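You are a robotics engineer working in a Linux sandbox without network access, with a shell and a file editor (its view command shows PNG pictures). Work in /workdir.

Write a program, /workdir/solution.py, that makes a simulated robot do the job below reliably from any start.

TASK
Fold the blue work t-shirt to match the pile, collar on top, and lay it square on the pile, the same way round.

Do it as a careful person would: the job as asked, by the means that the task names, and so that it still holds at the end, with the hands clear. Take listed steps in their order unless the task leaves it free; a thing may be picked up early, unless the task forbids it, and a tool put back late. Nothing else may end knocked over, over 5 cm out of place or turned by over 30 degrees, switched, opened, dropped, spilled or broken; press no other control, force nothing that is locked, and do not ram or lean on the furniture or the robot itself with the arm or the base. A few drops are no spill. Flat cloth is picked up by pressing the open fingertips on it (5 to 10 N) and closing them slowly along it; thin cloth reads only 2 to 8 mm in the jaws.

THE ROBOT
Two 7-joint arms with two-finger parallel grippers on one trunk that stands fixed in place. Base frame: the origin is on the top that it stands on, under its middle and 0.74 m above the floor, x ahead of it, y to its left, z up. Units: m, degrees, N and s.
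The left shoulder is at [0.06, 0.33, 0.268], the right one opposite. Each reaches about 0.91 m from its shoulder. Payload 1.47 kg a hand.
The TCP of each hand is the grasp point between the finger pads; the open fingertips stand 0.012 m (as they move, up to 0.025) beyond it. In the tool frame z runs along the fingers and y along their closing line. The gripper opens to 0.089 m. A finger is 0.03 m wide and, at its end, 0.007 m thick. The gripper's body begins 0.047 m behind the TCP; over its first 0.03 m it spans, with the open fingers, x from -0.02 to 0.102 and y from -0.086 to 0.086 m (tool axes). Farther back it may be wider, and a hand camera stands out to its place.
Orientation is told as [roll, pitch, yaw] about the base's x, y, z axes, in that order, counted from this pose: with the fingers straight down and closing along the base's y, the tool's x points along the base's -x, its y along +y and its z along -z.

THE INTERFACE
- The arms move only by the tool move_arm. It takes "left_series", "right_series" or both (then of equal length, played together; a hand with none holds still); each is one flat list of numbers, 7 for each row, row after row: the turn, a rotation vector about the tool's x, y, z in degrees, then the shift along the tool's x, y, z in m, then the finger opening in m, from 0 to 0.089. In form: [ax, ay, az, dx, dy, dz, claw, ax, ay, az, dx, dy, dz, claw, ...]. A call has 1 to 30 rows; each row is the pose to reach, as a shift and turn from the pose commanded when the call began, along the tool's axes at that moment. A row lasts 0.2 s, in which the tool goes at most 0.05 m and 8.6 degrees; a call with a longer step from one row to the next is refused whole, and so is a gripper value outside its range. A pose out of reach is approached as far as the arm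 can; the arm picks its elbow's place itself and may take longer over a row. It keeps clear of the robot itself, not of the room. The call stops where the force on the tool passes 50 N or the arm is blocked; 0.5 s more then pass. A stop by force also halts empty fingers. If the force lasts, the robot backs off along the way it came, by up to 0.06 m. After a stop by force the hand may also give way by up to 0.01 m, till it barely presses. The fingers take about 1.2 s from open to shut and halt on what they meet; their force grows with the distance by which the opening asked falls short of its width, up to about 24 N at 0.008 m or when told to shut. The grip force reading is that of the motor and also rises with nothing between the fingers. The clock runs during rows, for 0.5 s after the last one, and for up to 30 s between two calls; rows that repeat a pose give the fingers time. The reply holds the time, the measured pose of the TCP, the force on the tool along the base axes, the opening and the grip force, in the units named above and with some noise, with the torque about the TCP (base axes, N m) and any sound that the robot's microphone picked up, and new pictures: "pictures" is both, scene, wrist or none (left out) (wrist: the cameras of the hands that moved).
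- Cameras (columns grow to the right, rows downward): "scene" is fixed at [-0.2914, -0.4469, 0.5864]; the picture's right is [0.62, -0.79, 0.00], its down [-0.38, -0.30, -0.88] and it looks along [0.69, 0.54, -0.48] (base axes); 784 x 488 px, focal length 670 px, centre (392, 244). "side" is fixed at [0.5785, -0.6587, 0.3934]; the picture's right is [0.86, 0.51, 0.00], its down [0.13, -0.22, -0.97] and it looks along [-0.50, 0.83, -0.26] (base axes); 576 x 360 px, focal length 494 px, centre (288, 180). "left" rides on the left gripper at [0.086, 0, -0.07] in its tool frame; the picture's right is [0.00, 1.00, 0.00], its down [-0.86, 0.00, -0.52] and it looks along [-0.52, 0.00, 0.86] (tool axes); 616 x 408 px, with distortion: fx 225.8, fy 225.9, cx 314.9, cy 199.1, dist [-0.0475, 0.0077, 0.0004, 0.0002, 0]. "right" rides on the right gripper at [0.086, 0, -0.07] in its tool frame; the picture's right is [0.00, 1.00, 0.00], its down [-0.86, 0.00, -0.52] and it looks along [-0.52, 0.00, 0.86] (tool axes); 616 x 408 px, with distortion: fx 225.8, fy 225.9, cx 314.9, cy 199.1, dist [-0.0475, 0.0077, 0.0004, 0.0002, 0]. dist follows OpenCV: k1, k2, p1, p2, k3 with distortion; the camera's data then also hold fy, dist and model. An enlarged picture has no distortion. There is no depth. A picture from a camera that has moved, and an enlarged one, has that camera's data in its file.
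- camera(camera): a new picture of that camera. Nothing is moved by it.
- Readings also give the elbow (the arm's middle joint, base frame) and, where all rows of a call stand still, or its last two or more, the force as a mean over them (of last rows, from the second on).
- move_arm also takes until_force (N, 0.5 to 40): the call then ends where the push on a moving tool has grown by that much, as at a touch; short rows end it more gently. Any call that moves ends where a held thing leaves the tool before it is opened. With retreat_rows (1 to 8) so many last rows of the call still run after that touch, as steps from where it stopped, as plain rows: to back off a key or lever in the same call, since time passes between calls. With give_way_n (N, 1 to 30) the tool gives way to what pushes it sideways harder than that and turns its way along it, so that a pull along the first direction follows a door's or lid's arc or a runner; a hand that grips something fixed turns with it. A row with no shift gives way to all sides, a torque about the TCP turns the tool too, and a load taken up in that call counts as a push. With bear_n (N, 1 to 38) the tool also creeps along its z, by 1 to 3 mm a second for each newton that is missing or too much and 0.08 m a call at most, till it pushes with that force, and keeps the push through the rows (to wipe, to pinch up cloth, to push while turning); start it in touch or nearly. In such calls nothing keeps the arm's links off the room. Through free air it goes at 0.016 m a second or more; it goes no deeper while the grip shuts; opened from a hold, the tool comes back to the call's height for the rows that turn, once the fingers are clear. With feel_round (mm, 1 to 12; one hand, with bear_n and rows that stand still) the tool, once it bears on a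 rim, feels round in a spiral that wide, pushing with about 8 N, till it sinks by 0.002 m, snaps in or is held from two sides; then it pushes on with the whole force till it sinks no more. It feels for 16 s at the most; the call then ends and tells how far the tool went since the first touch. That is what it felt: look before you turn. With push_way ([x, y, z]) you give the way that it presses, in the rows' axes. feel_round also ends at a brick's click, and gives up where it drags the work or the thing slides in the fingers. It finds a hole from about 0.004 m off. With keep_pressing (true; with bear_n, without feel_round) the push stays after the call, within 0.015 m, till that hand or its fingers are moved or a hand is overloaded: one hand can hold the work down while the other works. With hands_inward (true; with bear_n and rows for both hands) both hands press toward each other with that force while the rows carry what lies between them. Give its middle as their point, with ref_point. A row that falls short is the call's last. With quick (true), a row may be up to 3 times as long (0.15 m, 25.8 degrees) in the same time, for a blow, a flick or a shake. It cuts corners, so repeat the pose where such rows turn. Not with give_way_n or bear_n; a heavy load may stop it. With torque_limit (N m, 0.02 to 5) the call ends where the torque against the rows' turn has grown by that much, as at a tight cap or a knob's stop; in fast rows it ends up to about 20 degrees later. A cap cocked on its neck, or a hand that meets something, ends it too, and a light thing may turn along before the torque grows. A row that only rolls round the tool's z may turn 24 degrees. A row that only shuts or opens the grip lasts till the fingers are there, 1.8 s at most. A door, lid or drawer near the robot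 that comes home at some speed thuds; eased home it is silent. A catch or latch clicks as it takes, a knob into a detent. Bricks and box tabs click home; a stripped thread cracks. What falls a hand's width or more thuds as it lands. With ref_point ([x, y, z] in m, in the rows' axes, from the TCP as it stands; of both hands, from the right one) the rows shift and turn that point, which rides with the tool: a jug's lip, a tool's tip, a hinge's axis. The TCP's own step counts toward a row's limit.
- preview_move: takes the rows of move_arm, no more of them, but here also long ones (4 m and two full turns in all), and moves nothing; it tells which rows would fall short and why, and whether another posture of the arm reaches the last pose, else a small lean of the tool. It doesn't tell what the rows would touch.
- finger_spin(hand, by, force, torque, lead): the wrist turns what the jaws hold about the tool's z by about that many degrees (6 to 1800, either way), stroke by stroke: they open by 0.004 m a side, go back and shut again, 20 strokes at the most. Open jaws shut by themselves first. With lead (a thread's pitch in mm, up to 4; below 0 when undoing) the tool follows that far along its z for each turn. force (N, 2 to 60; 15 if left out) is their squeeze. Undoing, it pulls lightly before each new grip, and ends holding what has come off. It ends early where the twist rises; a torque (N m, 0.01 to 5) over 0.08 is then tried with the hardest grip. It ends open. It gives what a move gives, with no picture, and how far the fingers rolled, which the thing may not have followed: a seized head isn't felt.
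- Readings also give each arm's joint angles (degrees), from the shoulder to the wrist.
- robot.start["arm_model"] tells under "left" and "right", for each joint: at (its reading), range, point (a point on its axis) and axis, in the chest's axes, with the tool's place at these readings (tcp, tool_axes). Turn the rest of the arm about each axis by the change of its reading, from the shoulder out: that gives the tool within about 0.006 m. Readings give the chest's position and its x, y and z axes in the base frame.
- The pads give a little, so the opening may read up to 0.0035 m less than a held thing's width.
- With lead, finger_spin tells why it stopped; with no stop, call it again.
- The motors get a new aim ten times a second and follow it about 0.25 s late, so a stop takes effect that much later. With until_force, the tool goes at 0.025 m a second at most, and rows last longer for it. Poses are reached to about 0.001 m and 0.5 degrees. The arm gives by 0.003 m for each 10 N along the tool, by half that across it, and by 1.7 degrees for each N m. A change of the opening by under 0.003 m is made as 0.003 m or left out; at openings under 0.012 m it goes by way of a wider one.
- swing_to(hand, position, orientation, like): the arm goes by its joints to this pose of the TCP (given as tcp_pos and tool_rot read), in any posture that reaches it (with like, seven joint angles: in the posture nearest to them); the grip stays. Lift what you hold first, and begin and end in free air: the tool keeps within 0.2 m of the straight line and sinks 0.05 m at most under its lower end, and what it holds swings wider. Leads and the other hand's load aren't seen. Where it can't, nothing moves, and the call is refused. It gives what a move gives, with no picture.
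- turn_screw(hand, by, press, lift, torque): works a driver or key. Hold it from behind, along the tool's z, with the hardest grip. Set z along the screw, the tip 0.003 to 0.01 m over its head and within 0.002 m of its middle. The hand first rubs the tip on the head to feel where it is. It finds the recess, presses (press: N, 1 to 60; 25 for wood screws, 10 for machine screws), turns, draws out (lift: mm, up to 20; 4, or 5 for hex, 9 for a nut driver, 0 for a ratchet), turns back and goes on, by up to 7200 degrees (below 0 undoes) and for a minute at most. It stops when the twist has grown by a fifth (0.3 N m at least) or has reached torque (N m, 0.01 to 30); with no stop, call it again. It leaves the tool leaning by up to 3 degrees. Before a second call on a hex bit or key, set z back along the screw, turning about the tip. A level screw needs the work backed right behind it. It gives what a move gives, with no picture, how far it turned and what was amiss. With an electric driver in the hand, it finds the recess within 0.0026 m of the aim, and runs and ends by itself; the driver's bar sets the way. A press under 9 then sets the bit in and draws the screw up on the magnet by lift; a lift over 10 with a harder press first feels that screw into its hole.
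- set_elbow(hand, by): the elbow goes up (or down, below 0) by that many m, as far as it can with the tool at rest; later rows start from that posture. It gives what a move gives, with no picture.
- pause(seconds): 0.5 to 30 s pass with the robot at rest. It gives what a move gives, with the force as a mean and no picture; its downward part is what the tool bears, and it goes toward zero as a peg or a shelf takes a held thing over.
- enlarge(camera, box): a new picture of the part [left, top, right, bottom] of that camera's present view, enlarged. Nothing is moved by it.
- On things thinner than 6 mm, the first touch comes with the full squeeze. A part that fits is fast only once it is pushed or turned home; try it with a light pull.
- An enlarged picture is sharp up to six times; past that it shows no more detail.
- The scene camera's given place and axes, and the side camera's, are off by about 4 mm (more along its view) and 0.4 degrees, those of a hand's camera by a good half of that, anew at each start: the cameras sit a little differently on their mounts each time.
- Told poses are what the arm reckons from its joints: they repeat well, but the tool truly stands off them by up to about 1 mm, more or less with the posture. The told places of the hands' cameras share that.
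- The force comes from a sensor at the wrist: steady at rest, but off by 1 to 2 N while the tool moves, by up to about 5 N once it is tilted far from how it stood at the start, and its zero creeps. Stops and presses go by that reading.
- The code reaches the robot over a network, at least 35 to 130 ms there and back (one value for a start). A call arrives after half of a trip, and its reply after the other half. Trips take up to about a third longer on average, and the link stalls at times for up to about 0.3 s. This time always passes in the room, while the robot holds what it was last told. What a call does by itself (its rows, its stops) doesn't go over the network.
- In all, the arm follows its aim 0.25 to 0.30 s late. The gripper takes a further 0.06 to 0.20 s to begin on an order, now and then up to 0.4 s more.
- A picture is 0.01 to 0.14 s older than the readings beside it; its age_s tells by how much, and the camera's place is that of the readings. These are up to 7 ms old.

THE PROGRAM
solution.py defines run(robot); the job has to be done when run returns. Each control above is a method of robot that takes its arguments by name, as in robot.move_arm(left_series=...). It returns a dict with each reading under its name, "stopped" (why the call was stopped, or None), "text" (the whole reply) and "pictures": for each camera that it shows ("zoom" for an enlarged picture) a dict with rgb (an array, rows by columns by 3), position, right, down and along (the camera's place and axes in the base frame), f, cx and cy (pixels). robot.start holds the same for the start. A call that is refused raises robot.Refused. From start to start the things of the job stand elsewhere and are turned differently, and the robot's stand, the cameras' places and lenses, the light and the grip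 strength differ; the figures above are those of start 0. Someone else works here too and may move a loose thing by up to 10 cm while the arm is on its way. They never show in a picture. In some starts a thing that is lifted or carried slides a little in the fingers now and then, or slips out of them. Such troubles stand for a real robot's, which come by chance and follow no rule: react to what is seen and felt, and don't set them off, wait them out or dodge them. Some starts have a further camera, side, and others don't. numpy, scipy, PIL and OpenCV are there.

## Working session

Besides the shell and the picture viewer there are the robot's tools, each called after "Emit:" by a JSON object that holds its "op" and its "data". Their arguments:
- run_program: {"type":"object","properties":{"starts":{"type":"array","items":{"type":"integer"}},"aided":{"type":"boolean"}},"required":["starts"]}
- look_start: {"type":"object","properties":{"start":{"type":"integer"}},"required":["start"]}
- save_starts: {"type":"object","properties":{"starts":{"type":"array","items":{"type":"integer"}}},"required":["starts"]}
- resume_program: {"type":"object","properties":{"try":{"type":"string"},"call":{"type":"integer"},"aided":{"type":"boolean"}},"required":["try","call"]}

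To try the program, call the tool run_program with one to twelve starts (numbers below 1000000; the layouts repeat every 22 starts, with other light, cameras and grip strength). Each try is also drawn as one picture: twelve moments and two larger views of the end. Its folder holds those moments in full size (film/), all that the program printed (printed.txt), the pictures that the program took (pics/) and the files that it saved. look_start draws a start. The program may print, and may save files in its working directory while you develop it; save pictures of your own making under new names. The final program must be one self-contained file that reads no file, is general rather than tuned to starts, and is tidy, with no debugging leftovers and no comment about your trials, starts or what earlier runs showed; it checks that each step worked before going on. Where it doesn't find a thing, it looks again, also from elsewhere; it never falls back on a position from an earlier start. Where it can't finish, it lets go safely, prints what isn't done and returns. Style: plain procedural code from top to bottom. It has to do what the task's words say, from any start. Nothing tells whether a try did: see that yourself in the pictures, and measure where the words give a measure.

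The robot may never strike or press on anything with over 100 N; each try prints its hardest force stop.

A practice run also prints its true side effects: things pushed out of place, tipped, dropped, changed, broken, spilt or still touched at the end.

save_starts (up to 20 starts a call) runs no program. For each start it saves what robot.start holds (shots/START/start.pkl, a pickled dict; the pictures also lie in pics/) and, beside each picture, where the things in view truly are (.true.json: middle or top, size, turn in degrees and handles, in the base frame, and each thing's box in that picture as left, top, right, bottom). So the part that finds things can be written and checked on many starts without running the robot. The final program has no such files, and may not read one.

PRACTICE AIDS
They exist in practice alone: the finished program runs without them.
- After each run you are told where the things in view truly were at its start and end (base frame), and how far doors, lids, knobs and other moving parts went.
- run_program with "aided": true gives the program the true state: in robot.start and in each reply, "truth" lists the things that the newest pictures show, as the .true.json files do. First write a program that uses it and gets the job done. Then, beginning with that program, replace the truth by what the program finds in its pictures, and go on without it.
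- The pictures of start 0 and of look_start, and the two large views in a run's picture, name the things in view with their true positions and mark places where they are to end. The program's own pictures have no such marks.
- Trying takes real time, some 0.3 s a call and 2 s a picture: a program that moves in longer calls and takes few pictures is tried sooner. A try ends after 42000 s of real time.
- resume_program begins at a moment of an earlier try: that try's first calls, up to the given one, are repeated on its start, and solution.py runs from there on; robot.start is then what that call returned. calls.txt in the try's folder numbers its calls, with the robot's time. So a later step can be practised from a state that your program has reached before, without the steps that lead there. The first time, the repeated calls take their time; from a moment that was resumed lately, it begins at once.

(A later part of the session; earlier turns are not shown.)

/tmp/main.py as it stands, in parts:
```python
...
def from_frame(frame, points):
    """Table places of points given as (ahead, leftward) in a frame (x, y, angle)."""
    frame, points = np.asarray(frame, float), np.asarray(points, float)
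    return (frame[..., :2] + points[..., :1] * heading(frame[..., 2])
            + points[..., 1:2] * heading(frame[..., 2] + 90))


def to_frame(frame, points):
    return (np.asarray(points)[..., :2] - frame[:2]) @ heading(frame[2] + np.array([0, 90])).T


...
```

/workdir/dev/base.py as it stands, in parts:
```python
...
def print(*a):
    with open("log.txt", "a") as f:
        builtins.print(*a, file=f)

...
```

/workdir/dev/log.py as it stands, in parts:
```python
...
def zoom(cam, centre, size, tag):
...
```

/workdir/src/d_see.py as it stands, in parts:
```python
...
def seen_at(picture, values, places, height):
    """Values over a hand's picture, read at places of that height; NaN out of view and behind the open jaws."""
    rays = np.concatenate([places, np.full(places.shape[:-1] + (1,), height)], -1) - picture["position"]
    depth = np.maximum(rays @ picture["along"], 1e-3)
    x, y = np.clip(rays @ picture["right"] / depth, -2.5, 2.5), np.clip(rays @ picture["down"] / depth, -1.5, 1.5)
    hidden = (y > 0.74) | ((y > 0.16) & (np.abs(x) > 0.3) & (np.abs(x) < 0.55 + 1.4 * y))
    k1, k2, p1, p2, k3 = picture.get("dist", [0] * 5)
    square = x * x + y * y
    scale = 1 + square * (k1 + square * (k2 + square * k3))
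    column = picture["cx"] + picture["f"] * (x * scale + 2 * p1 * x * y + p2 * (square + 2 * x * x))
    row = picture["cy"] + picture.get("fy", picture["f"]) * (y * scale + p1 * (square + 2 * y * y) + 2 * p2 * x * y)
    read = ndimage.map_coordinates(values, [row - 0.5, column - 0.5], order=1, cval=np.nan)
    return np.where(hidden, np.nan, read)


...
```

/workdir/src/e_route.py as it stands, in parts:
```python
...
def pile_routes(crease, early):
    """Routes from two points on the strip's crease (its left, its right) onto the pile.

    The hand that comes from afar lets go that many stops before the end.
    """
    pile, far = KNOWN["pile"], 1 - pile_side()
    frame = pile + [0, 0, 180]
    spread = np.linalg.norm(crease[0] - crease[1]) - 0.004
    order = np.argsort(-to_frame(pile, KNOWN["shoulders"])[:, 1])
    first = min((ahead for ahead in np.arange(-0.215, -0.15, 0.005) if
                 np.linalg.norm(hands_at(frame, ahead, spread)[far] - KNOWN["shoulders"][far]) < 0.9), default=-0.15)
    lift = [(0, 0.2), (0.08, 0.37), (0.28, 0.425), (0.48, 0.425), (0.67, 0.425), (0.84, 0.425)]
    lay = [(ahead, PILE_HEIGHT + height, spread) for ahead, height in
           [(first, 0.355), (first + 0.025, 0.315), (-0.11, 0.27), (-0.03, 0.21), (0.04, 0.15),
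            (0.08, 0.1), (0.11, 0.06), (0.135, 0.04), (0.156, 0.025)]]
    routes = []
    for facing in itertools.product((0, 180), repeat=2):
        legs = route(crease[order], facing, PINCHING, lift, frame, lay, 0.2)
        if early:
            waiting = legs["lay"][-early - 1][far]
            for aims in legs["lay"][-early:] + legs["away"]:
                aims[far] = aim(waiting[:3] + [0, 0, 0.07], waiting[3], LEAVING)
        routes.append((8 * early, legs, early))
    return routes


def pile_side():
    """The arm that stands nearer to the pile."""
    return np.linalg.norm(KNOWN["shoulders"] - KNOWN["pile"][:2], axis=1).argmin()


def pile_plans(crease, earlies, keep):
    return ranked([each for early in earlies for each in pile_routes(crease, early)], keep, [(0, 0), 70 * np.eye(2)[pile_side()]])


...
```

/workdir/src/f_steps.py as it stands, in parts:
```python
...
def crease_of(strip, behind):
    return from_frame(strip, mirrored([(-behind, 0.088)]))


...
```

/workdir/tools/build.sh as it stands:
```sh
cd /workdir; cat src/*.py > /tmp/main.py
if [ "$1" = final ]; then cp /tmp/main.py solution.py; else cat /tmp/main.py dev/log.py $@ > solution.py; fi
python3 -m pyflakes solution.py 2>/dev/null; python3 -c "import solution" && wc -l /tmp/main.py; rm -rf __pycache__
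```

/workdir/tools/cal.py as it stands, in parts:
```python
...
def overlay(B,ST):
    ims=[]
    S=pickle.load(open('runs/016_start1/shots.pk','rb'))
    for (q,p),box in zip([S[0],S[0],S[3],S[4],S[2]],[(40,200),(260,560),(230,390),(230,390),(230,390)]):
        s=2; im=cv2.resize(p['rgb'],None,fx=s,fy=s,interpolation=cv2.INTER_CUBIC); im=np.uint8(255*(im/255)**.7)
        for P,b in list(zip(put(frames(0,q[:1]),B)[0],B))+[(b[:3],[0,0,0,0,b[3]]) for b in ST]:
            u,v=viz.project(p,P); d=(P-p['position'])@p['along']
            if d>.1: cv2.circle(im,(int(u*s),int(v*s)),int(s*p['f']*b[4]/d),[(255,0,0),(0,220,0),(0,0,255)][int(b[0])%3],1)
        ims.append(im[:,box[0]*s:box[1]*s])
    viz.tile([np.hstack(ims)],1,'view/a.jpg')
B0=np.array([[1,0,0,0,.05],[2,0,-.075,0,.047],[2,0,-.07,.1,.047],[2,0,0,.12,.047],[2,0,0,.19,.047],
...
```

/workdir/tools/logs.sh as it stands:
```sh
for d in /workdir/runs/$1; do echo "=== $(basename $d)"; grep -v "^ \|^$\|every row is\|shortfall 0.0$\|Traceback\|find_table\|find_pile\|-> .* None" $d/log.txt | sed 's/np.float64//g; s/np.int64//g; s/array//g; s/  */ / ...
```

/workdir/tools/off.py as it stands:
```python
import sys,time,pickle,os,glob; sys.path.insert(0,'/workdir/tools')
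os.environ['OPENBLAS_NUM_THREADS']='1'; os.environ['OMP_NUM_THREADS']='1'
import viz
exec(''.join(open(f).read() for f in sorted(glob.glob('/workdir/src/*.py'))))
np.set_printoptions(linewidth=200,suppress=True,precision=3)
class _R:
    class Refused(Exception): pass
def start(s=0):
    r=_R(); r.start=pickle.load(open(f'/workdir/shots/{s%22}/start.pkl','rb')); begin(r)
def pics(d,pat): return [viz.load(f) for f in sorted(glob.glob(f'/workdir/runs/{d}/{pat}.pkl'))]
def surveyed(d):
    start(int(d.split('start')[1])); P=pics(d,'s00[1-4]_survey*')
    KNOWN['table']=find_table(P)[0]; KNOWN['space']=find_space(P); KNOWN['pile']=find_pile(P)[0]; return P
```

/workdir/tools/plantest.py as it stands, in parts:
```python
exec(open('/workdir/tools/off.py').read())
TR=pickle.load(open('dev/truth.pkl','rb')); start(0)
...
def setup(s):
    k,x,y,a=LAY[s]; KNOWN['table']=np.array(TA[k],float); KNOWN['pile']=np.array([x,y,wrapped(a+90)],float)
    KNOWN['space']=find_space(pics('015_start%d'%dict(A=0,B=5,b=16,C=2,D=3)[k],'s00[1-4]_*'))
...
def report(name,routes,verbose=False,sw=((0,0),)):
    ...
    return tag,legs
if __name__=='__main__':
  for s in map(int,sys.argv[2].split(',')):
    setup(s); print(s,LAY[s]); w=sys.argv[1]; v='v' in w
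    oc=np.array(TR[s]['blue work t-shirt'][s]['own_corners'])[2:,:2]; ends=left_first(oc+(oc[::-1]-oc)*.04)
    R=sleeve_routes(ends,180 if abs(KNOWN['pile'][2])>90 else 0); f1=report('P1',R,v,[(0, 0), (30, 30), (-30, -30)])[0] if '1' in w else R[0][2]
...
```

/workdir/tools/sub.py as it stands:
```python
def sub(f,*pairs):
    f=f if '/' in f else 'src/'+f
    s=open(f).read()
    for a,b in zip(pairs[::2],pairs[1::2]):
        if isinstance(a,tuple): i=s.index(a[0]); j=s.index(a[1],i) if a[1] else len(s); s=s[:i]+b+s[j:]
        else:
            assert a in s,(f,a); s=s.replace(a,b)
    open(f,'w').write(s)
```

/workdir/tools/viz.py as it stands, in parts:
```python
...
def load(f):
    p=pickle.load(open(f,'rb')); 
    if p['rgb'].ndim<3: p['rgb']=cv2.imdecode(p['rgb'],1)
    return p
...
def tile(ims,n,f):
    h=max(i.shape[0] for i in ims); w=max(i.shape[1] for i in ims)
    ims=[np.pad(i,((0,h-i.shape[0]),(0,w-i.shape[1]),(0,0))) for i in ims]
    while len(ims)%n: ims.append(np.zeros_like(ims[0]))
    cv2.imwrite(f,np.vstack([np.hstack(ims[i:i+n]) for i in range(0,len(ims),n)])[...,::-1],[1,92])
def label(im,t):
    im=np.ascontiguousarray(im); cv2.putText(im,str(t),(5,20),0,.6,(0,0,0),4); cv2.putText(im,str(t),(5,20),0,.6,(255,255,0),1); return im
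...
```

```bash
cd /workdir && cat > /tmp/t3.py <<'E'
import sys
exec(open('/workdir/tools/plantest.py').read().split("if __name__")[0])
_route=route
for s in map(int,sys.argv[1].split(',')):
  setup(s)
  for b in (.16,.18):
    route=lambda *a: _route(*a[:6],b)
    for sw in (75,95):
        print(s,b,sw,end=''); report('P4',pile_routes(crease_of((.328,-.1,-85),.03),0),False,[sw*np.eye(2)[pile_side()]])
E
(python3 /tmp/t3.py 0,6 > /tmp/a.txt & python3 /tmp/t3.py 10 > /tmp/b.txt; wait); cat /tmp/a.txt /tmp/b.txt | grep -v ways | sed 's/np.float64//g; s/array//g; s/\b0\././g' | cut -c1-250
```

```text
0 .16 75  P4 n=4 6.5s [40, 78, 90, 114] price 0 0 fac [. .] lean [2, 3] err .018 room .039 .169 body .064 arms .008 Llean@15:7 Ltwist@17:4 Llean@16:2 Rlevel@9:2 Llevel@17:1
0 .16 95  P4 n=4 5.9s [32, 40, 42, 56] price 0 0 fac [-180.    .] lean [5, 23] err .016 room .038 .161 body .034 arms .007 Llean@17:5 Rlean@1:3 Rlevel@9:2 Rreg@17:1 Rreg@2:1
0 .18 75  P4 n=4 5.8s [42, 78, 111, 111] price 0 0 fac [. .] lean [2, 3] err .018 room .039 .168 body .055 arms .008 Llean@15:7 Ltwist@17:4 Llean@16:2 Rlevel@9:2 Llevel@17:1
0 .18 95  P4 n=4 5.1s [38, 43, 43, 60] price 0 0 fac [-180.    .] lean [1, 25] err .016 room .038 .161 body .038 arms .005 Llean@17:5 Rlean@2:4 Rlevel@10:3 Rreg@2:1 Rreg@17:1
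6 .16 75  P4 n=4 5.0s [38, 48, 53, 68] price 0 0 fac [   . -180.] lean [4, -3] err .018 room .038 .169 body .072 arms .009 Llean@15:6 Ltwist@17:6 Llevel@17:2 Llean@15:2 Rlevel@10:1
6 .16 95  P4 n=4 5.2s [23, 34, 38, 48] price 0 0 fac [-180. -180.] lean [0, -3] err .016 room .038 .162 body .054 arms .018 Llean@17:5 Rreg@17:1 Rlevel@10:1
6 .18 75  P4 n=4 5.4s [39, 48, 51, 161] price 0 0 fac [   . -180.] lean [4, -4] err .018 room .038 .169 body .068 arms .009 Llean@15:6 Ltwist@17:6 Llean@15:2 Llevel@17:2 Rlevel@10:2
6 .18 95  P4 n=4 6.5s [23, 34, 39, 48] price 0 0 fac [-180. -180.] lean [0, -3] err .016 room .038 .16 body .044 arms .018 Llean@17:5 Rreg@17:2 Rlevel@10:1
10 .16 75  P4 n=4 6.8s [94, 127, 158, 181] price 0 0 fac [-180.    .] lean [-12, 22] err .015 room .038 .167 body .046 arms .008 Llevel@9:7 Rlevel@10:6 Ltwist@7:6 Rlean@1:4 Llean@9:3
10 .16 95  P4 n=4 5.8s [54, 93, 97, 99] price 0 0 fac [-180. -180.] lean [1, -5] err .016 room .037 .155 body .018 arms .017 Rlim6@9:8 Rtip@9:5 Rlevel@9:4 Llean@9:4 Redge5@10:2
10 .18 75  P4 n=4 5.9s [131, 137, 180, 181] price 0 0 fac [-180.    .] lean [-12, 20] err .015 room .038 .167 body .034 arms -.013 Llevel@9:7 Ltwist@9:5 Rlevel@9:5 Rlean@1:5 Ltwist@9:4
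10 .18 95  P4 n=4 5.0s [57, 85, 101, 103] price 0 0 fac [-180. -180.] lean [0, -5] err .016 room .037 .155 body .018 arms .017 Rlim6@9:7 Rtip@9:6 Rlevel@9:4 Llean@9:4 Redge5@9:2
```

```bash
cd /workdir && python3 - <<'E'
exec(open('tools/sub.py').read())
sub('e_route.py','frame, lay, 0.2)','frame, lay, 0.17)','70 * np.eye(2)','95 * np.eye(2)')
E
bash tools/build.sh
```

```text
956 /tmp/main.py
```

Emit:
{"op": "run_program", "data": {"starts": [50,46,60,45,27,52], "aided": true}}

```text
start 50: the program ran to its end; ended at 224 s after 82 calls; force stops 1, the hardest at 68 N; side effects: none; picture: runs/020_start50/film.png
truly, at the start (base frame, m): blue work t-shirt middle [0.207, -0.007, 0.019], its own corners (two of the hem, then the upper outer ends) [[0.198, -0.244, 0.002], [0.221, 0.219, 0.001], [0.162, 0.295, 0.017], [0.202, -0.311, 0.015]], the middle of its top edge [0.122, 0.013, 0.03], 30% lying open
truly, at the end (base frame, m): blue work t-shirt middle [0.347, -0.111, 0.009], its own corners (two of the hem, then the upper outer ends) [[0.432, 0.241, 0.004], [0.291, 0.232, 0.002], [0.392, -0.295, 0.011], [0.296, -0.262, 0.001]], the middle of its top edge [0.369, -0.417, 0.002], 51% lying open

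start 46: the program ran to its end; ended at 270 s after 119 calls; force stops 0; side effects: none; picture: runs/020_start46/film.png
truly, at the start (base frame, m): blue work t-shirt middle [0.234, -0.008, 0.019], its own corners (two of the hem, then the upper outer ends) [[0.213, 0.228, 0.002], [0.253, -0.237, 0.002], [0.309, -0.301, 0.017], [0.197, 0.288, 0.016]], the middle of its top edge [0.345, -0.014, 0.011], 30% lying open
truly, at the end (base frame, m): blue work t-shirt middle [0.213, 0.601, 0.075], its own corners (two of the hem, then the upper outer ends) [[0.327, 0.714, 0.061], [0.347, 0.522, 0.062], [0.289, 0.587, 0.086], [0.316, 0.6, 0.065]], the middle of its top edge [0.394, 0.605, 0.061], 28% lying open

start 60: the program ran to its end; ended at 193 s after 68 calls; force stops 0; side effects: work tee is still touched; picture: runs/020_start60/film.png
truly, at the start (base frame, m): blue work t-shirt middle [0.152, -0.049, 0.02], its own corners (two of the hem, then the upper outer ends) [[0.238, -0.27, 0.002], [0.073, 0.162, 0.002], [-0.023, 0.212, 0.017], [0.254, -0.347, 0.016]], the middle of its top edge [0.134, -0.036, 0.041], 28% lying open; folded work t-shirt middle [0.528, -0.394, 0.049], turned 124.0 degrees; folded work t-shirt middle [0.514, -0.391, 0.029], turned 125.0 degrees; folded work t-shirt middle [0.515, -0.401, 0.009], turned 123.0 degrees
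truly, at the end (base frame, m): blue work t-shirt middle [0.239, 0.231, 0.083], its own corners (two of the hem, then the upper outer ends) [[0.309, -0.03, 0.002], [0.404, -0.019, 0.002], [0.179, 0.273, 0.001], [0.132, 0.286, 0.15]], the middle of its top edge [0.151, 0.332, 0.257], 19% lying open; folded work t-shirt middle [0.528, -0.394, 0.049], turned 124.0 degrees; folded work t-shirt middle [0.514, -0.391, 0.029], turned 125.0 degrees; folded work t-shirt middle [0.515, -0.401, 0.009], turned 123.0 degrees

start 45: the program ran to its end; ended at 281 s after 114 calls; force stops 0; side effects: none; picture: runs/020_start45/film.png
truly, at the start (base frame, m): blue work t-shirt middle [0.218, 0.029, 0.022], its own corners (two of the hem, then the upper outer ends) [[0.403, -0.119, 0.002], [0.044, 0.171, 0.002], [-0.056, 0.157, 0.02], [0.461, -0.167, 0.009]], the middle of its top edge [0.208, 0.021, 0.047], 28% lying open; folded work t-shirt middle [0.596, -0.427, 0.049], turned 127.0 degrees; folded work t-shirt middle [0.58, -0.424, 0.029], turned 129.0 degrees; folded work t-shirt middle [0.58, -0.432, 0.009], turned 126.0 degrees
truly, at the end (base frame, m): blue work t-shirt middle [0.615, -0.423, 0.077], its own corners (two of the hem, then the upper outer ends) [[0.554, -0.596, 0.062], [0.506, -0.467, 0.067], [0.556, -0.486, 0.09], [0.542, -0.477, 0.076]], the middle of its top edge [0.469, -0.536, 0.061], 27% lying open

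start 27: the program ran to its end; ended at 261 s after 111 calls; force stops 0; side effects: none; picture: runs/020_start27/film.png
truly, at the start (base frame, m): blue work t-shirt middle [0.28, 0.023, 0.019], its own corners (two of the hem, then the upper outer ends) [[0.471, -0.121, 0.002], [0.089, 0.144, 0.002], [0.005, 0.136, 0.01], [0.536, -0.15, 0.01]], the middle of its top edge [0.206, -0.06, 0.002], 31% lying open; folded work t-shirt middle [0.547, -0.457, 0.049], turned 142.0 degrees
truly, at the end (base frame, m): blue work t-shirt middle [0.574, -0.442, 0.077], its own corners (two of the hem, then the upper outer ends) [[0.588, -0.587, 0.06], [0.469, -0.503, 0.07], [0.541, -0.506, 0.091], [0.544, -0.545, 0.063]], the middle of its top edge [0.454, -0.563, 0.068], 27% lying open

start 52: the program ran to its end; ended at 270 s after 112 calls; force stops 0; side effects: none; picture: runs/020_start52/film.png
truly, at the start (base frame, m): blue work t-shirt middle [0.283, 0.324, 0.018], its own corners (two of the hem, then the upper outer ends) [[0.195, 0.105, 0.002], [0.36, 0.537, 0.002], [0.333, 0.622, 0.02], [0.182, 0.035, 0.015]], the middle of its top edge [0.196, 0.368, 0.018], 31% lying open; folded work t-shirt middle [0.351, -0.26, 0.049], turned 98.0 degrees; folded work t-shirt middle [0.342, -0.261, 0.029], turned 99.0 degrees; folded work t-shirt middle [0.337, -0.27, 0.009], turned 96.0 degrees
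truly, at the end (base frame, m): blue work t-shirt middle [0.373, -0.27, 0.076], its own corners (two of the hem, then the upper outer ends) [[0.253, -0.37, 0.082], [0.252, -0.258, 0.076], [0.303, -0.285, 0.064], [0.296, -0.317, 0.081]], the middle of its top edge [0.184, -0.276, 0.06], 28% lying open
```

```bash
cd /workdir && bash tools/logs.sh '020*' '\] at |survey|far_ends|->|hem_corners' | cut -c1-170; python3 tools/tops.py '020*' .003 'flat|sides|pile'
```

```text
=== 020_start27
[7 12] way crowded 22
[9 21] find_print [ .591 -.4 -128.141]
[10 26] == open_hem (180,) wall 35
[12 26] plans 9 8.7s [20, 23, 25, 26] ((180, -90), ([ .43 , .008, 210. ]))
[19 52] pinched [.023 .145 .008] [ .526 -.125 .004] [4.1 3.5]
[29 72] == lay_flat ((30.0),) wall 494
[31 72] plans 8 5.0s [17, 22, 23, 24] [ .19 -.16 45. ]
[39 98] pinched [.344 .2 .003] [ .548 -.15 .003] [2.4 3.5]
[52 121] == fold_sides ((45.0),) wall 954
[54 121] find_neck (([ .182, -.202, 227.594]), (.002435024798528509))
[54 121] plans 32 11.6s [84, 87, 88, 97] [ .334 .014 -55. ]
[62 168] pinched [.345 .178 .003] [ .12 -.071 .011] [3.2 3.5]
[75 190] == lay_on_pile () wall 1495
[77 194] find_print [ .591 -.4 -127.604]
[80 198] find_print [ .381 -.045 -55.503]
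[80 198] plans 12 11.8s [35, 36, 36, 42, 42] 0
[87 227] pinched [ .242 -.009 .005] [.384 .096 .007] [10.8 10.5]
[101 256] == square_up (([ .072, -.003, 1.217]),) wall 2322
[103 259] find_print [ .605 -.414 -126.849]
[103 259] pack off [.002 .018] 1.971574498657958
[111 259] END wall 2331
=== 020_start45
[7 12] way crowded 22
[9 22] find_print [ .651 -.384 -142.438]
[10 26] == open_hem (180,) wall 35
[12 26] plans 9 8.3s [21, 22, 25, 26] ((0, -90), ([ .442, .05 , 220. ]))
[20 59] pinched [-.03 .166 .008] [ .447 -.141 .003] [4.3 4. ]
[31 85] == lay_flat ((40.0),) wall 610
[33 85] plans 8 5.9s [15, 18, 19, 20] [ .184 -.184 40. ]
[41 113] pinched [.306 .222 .003] [ .588 -.076 .004] [2.5 4. ]
[54 136] == fold_sides ((40.0),) wall 1079
[56 136] find_neck (([ .172, -.209, 225.136]), (.0041344267321885425))
[56 136] plans 32 11.2s [69, 69, 70, 73] [ .304 -.016 125. ]
[65 182] pinched [ .113 -.083 .008] [.366 .142 .004] [3.7 5.3]
[77 199] way crowded 46
[78 206] == lay_on_pile () wall 1524
[80 210] find_print [ .651 -.385 -142.37 ]
[83 214] find_print [ .254 .058 126.42 ]
[83 214] plans 12 12.4s [21, 37, 45, 72, 88] 0
[90 247] pinched [.389 .013 .005] [ .242 -.083 .006] [7.1 6.8]
[104 276] == square_up (([ .072, -. , -2.038]),) wall 2119
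[106 280] find_print [ .659 -.397 -141.624]
[106 280] pack off [.002 .016] -1.291978287181422
[114 280] END wall 2127
=== 020_start46
[9 22] find_print [ .153 .584 -5.582]
[10 26] == open_hem (0,) wall 35
[12 26] plans 18 13.5s [15, 15, 16, 16] ((180, 0), ([ .226, -.13 , 20. ]))
[20 61] pinched [.191 .267 .009] [ .296 -.29 .003] [4.8 6.4]
[30 81] == lay_flat ((-160.0),) wall 612
[32 81] plans 12 5.1s [18, 20, 21, 24] [ .562 .032 160. ]
[39 106] pinched [.145 .046 .003] [ .303 -.328 .003] [2.6 1.9]
[52 129] == fold_sides ((160.0),) wall 1069
[54 129] find_neck (([ .617, .034, -17.692]), (.003256615425509296))
[54 129] plans 32 9.4s [50, 50, 50, 51] [ .418 .044 -95. ]
[62 174] pinched [.183 .009 .004] [ .529 -.077 .003] [3.5 3.5]
[75 194] == lay_on_pile () wall 1516
[77 198] find_print [ .153 .584 -5.577]
[80 202] find_print [ .414 -.041 -96.752]
[80 202] plans 12 12.4s [38, 40, 41, 42, 47] 2
[88 233] pinched [.506 .065 .008] [.332 .08 .006] [7.7 5.8]
[109 264] == square_up (([ .072, -.003, 1.801]),) wall 2108
[111 269] find_print [.166 .596 3.884]
[111 269] pack off [.011 .021] 11.261121958548017
[119 269] END wall 2117
=== 020_start50
[9 22] find_print [ .263 -.587 173.933]
[10 27] == open_hem (180,) wall 34
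[12 27] plans 9 8.8s [23, 28, 28, 30] ((-90, -90), ([ .424, .104, 180. ]))
[20 57] pinched [.182 .283 .01 ] [ .219 -.292 .007] [5. 5.]
[30 74] == lay_flat ((.0),) wall 565
[32 74] plans 12 5.3s [35, 37, 38, 40] [.088 .002 . ]
[39 99] pinched [.443 .325 .003] [ .473 -.076 .004] [3.6 3.3]
[52 123] == fold_sides ((.0),) wall 1029
[54 123] find_neck (([ .086, .031, 177.01 ]), (.002151912559369272))
[54 123] plans 32 10.7s [54, 54, 56, 56] [ .352 -.106 -90. ]
[61 169] pinched [.433 .137 .003] [.141 .166 .005] [3.6 2.6]
[74 194] == lay_on_pile () wall 1559
[76 198] find_print [ .263 -.588 173.794]
[79 203] find_print [ .36 -.181 -89.886]
[79 203] plans 12 11.0s [26, 35, 39, 46, 57] 0
[82 224] STOPPED move_arm stopped in row 18 (left hand): the force on the tool passed its limit at 68 N (the readings are from after the stop) (hand on the other arm); th
<run_path>.Setback: a move was stopped: stopped in row 18 (left hand): the force on the tool passed its limit at 68 N (the readings are from after the stop) (hand on the 
[82 224] END wall 1598
=== 020_start52
[9 20] find_print [ .423 -.253 -172.554]
[10 24] == open_hem (180,) wall 33
[12 24] plans 18 14.0s [8, 8, 8, 9] ((-90, -90), ([ .46 , .242, 170. ]))
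[20 57] pinched [.347 .608 .004] [.203 .056 .003] [3.9 3.9]
[30 77] == lay_flat ((-10.0),) wall 476
[32 77] plans 12 4.5s [11, 12, 13, 13] [ .142 .326 -5. ]
[41 105] pinched [.533 .439 .003] [.455 .036 .003] [3.3 3.6]
[55 130] == fold_sides ((-5.0),) wall 918
[57 130] find_neck (([ .146, .32 , 179.779]), (.002763996016890228))
[57 130] plans 32 9.2s [66, 66, 67, 67] [ .298 .314 -100. ]
[65 174] pinched [.485 .153 .003] [.194 .186 .003] [4.5 4.5]
[78 196] == lay_on_pile () wall 1380
[80 201] find_print [ .423 -.253 -172.604]
[83 206] find_print [ .28 .238 -101.032]
[83 206] plans 12 13.9s [55, 57, 71, 72, 79] 0
[89 239] pinched [.213 .363 .008] [.388 .331 .005] [6.9 7.2]
[102 265] == square_up (([.072, .004, 1.558]),) wall 2014
[104 270] find_print [ .422 -.253 -172.494]
[104 270] pack off [. .003] 1.6683575668443495
[112 270] END wall 2023
=== 020_start60
[7 12] way crowded 22
[9 22] find_print [ .585 -.353 -146.061]
[10 26] == open_hem (180,) wall 34
[12 26] plans 9 8.8s [43, 45, 49, 52] ((180, -90), ([ .394, .092, 225. ]))
[20 63] pinched [.002 .209 .008] [ .257 -.32 .005] [4.3 3.6]
[30 87] == lay_flat ((45.0),) wall 740
[32 87] plans 4 4.3s [28, 30, 31, 33] [ .148 -.172 40. ]
[40 114] pinched [.228 .239 .006] [ .541 -.021 .003] [2.8 4.1]
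[53 137] == fold_sides ((40.0),) wall 1210
[55 137] find_neck (([ .175, -.201, 232.076]), (.00617912611335682))
[55 137] plans 24 9.9s [90, 112, 144, 160] [ .316 .032 125. ]
[63 184] pinched [ .314 -.246 .004] [ .51 -.043 .003] [4.1 4.8]
[68 193] STOPPED move_arm stopped in row 8 (right hand): the held thing left the tool; the commanded pose is now the measured one [ 114. -40. -58. 123. -16. 146. -152.] [
<run_path>.Setback: a move was stopped: stopped in row 8 (right hand): the held thing left the tool; the commanded pose is now the measured one
[68 193] END wall 1586
```

View /workdir/view/b.jpg

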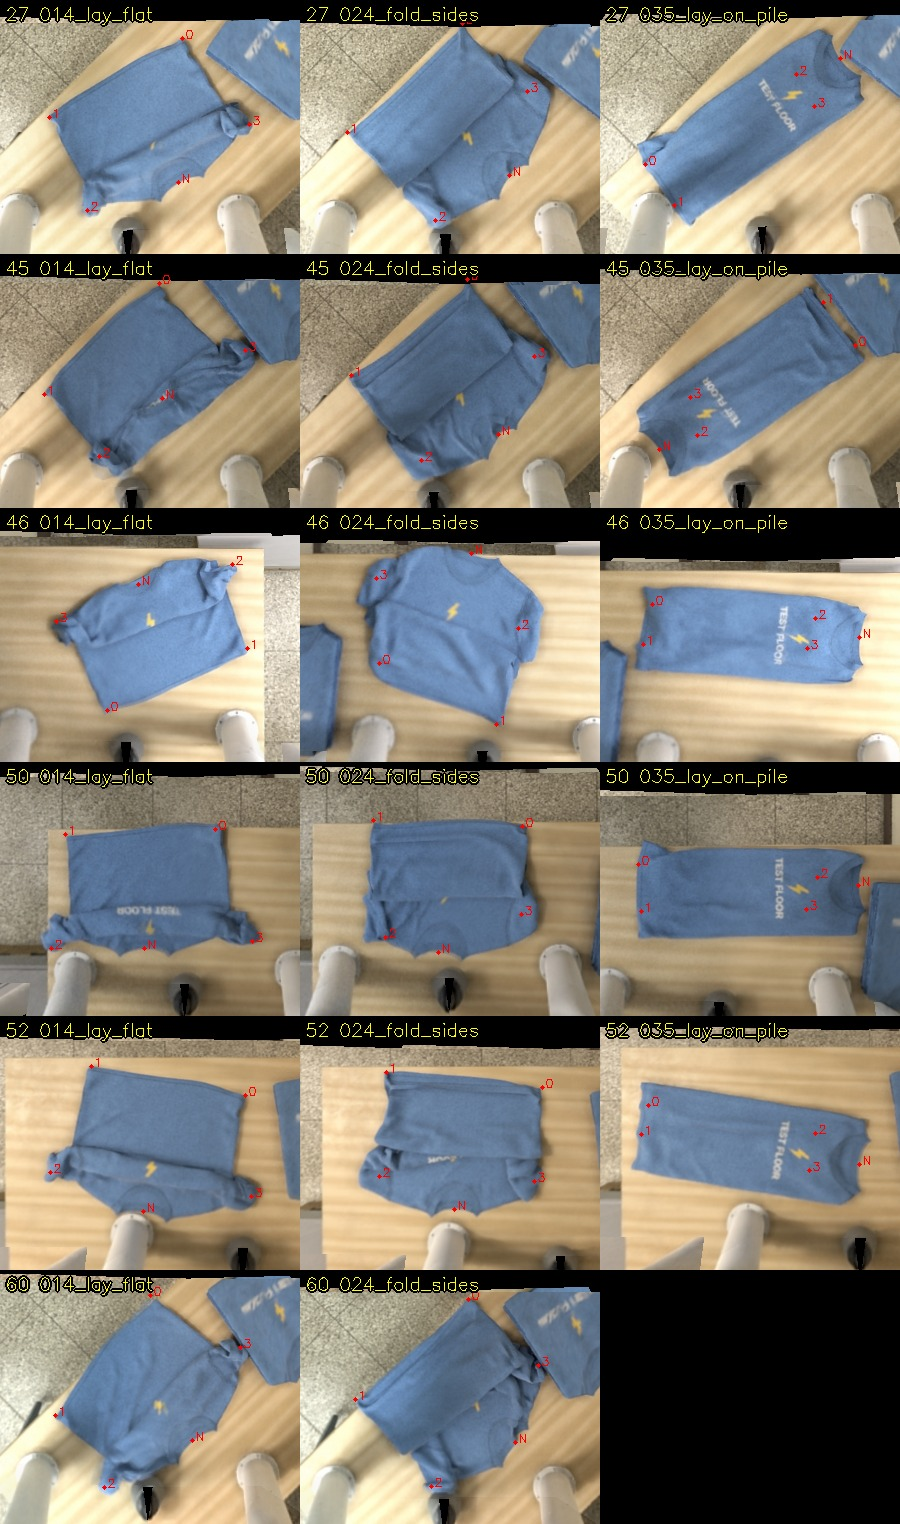

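```bash
cd /workdir && cat > tools/packs.py <<'E'
# per run: pile before / pack after in the pile's frame, then oblique zooms
exec(open('/workdir/tools/off.py').read())
ims=[]; S=int(sys.argv[2]) if len(sys.argv)>2 else 380; N=int(sys.argv[3]) if len(sys.argv)>3 else 4
def raw(p,U,h):
    r=np.concatenate([U,np.full(U.shape[:-1]+(1,),h)],-1)-p['position']; d=r@p['along']
    return cv2.remap(p['rgb'],np.float32(p['cx']+p['f']*(r@p['right'])/d-.5),np.float32(p['cy']+p.get('fy',p['f'])*(r@p['down'])/d-.5),cv2.INTER_AREA)
for d in sorted(sum([glob.glob('runs/'+p) for p in sys.argv[1].split(',')],[])):
    fs=sorted(glob.glob(d+'/s*pack*zoom.pkl')); groups=[]
    for f in fs:
        n=int(os.path.basename(f)[1:4])
        if not groups or n>last+1: groups.append([])
        groups[-1].append(f); last=n
    if len(sys.argv)>4: groups=groups[-int(sys.argv[4]):]
    for g in groups:
        P=[viz.load(f) for f in g]; pile=P[0]['known']['pile']; P.sort(key=lambda p:np.linalg.norm(p['position'][:2]-pile[:2]))
        res=.46/S; L=np.stack(np.meshgrid(*[np.arange(S)*-res+.23]*2,indexing='ij'),-1)
        im=np.uint8(255*(raw(P[0],from_frame(pile,L),.072)/255)**.75).copy(); px=lambda q:np.int32((.23-np.array(q))/res)[::-1]
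        cv2.rectangle(im,px((.18,.14)),px((-.18,-.14)),(255,0,0),1)
        for t in P[0]['truth'] or []:
            if t['name'].startswith('blue'):
                for k,Q in enumerate(t['own_corners']+[t['neck']]): q=px(to_frame(pile,Q)); cv2.circle(im,q,2,(255,0,0),-1); cv2.putText(im,'0123N'[k],q+[3,0],0,.4,(255,0,0),1)
        row=[viz.label(im,d.split('/')[1].replace('_start',' ')+' '+os.path.basename(g[0])[:4])]
        for p in P[1:N]: s=S/max(p['rgb'].shape[:2]); row.append(np.uint8(255*(cv2.resize(p['rgb'],None,fx=s,fy=s,interpolation=cv2.INTER_AREA)/255)**.75))
        ims+=row+[np.zeros((1,1,3),np.uint8)]*(N-len(row))
viz.tile(ims,N*(4//N),'view/a.jpg')
E
python3 tools/packs.py '020*'
```

```text
(no output)
```

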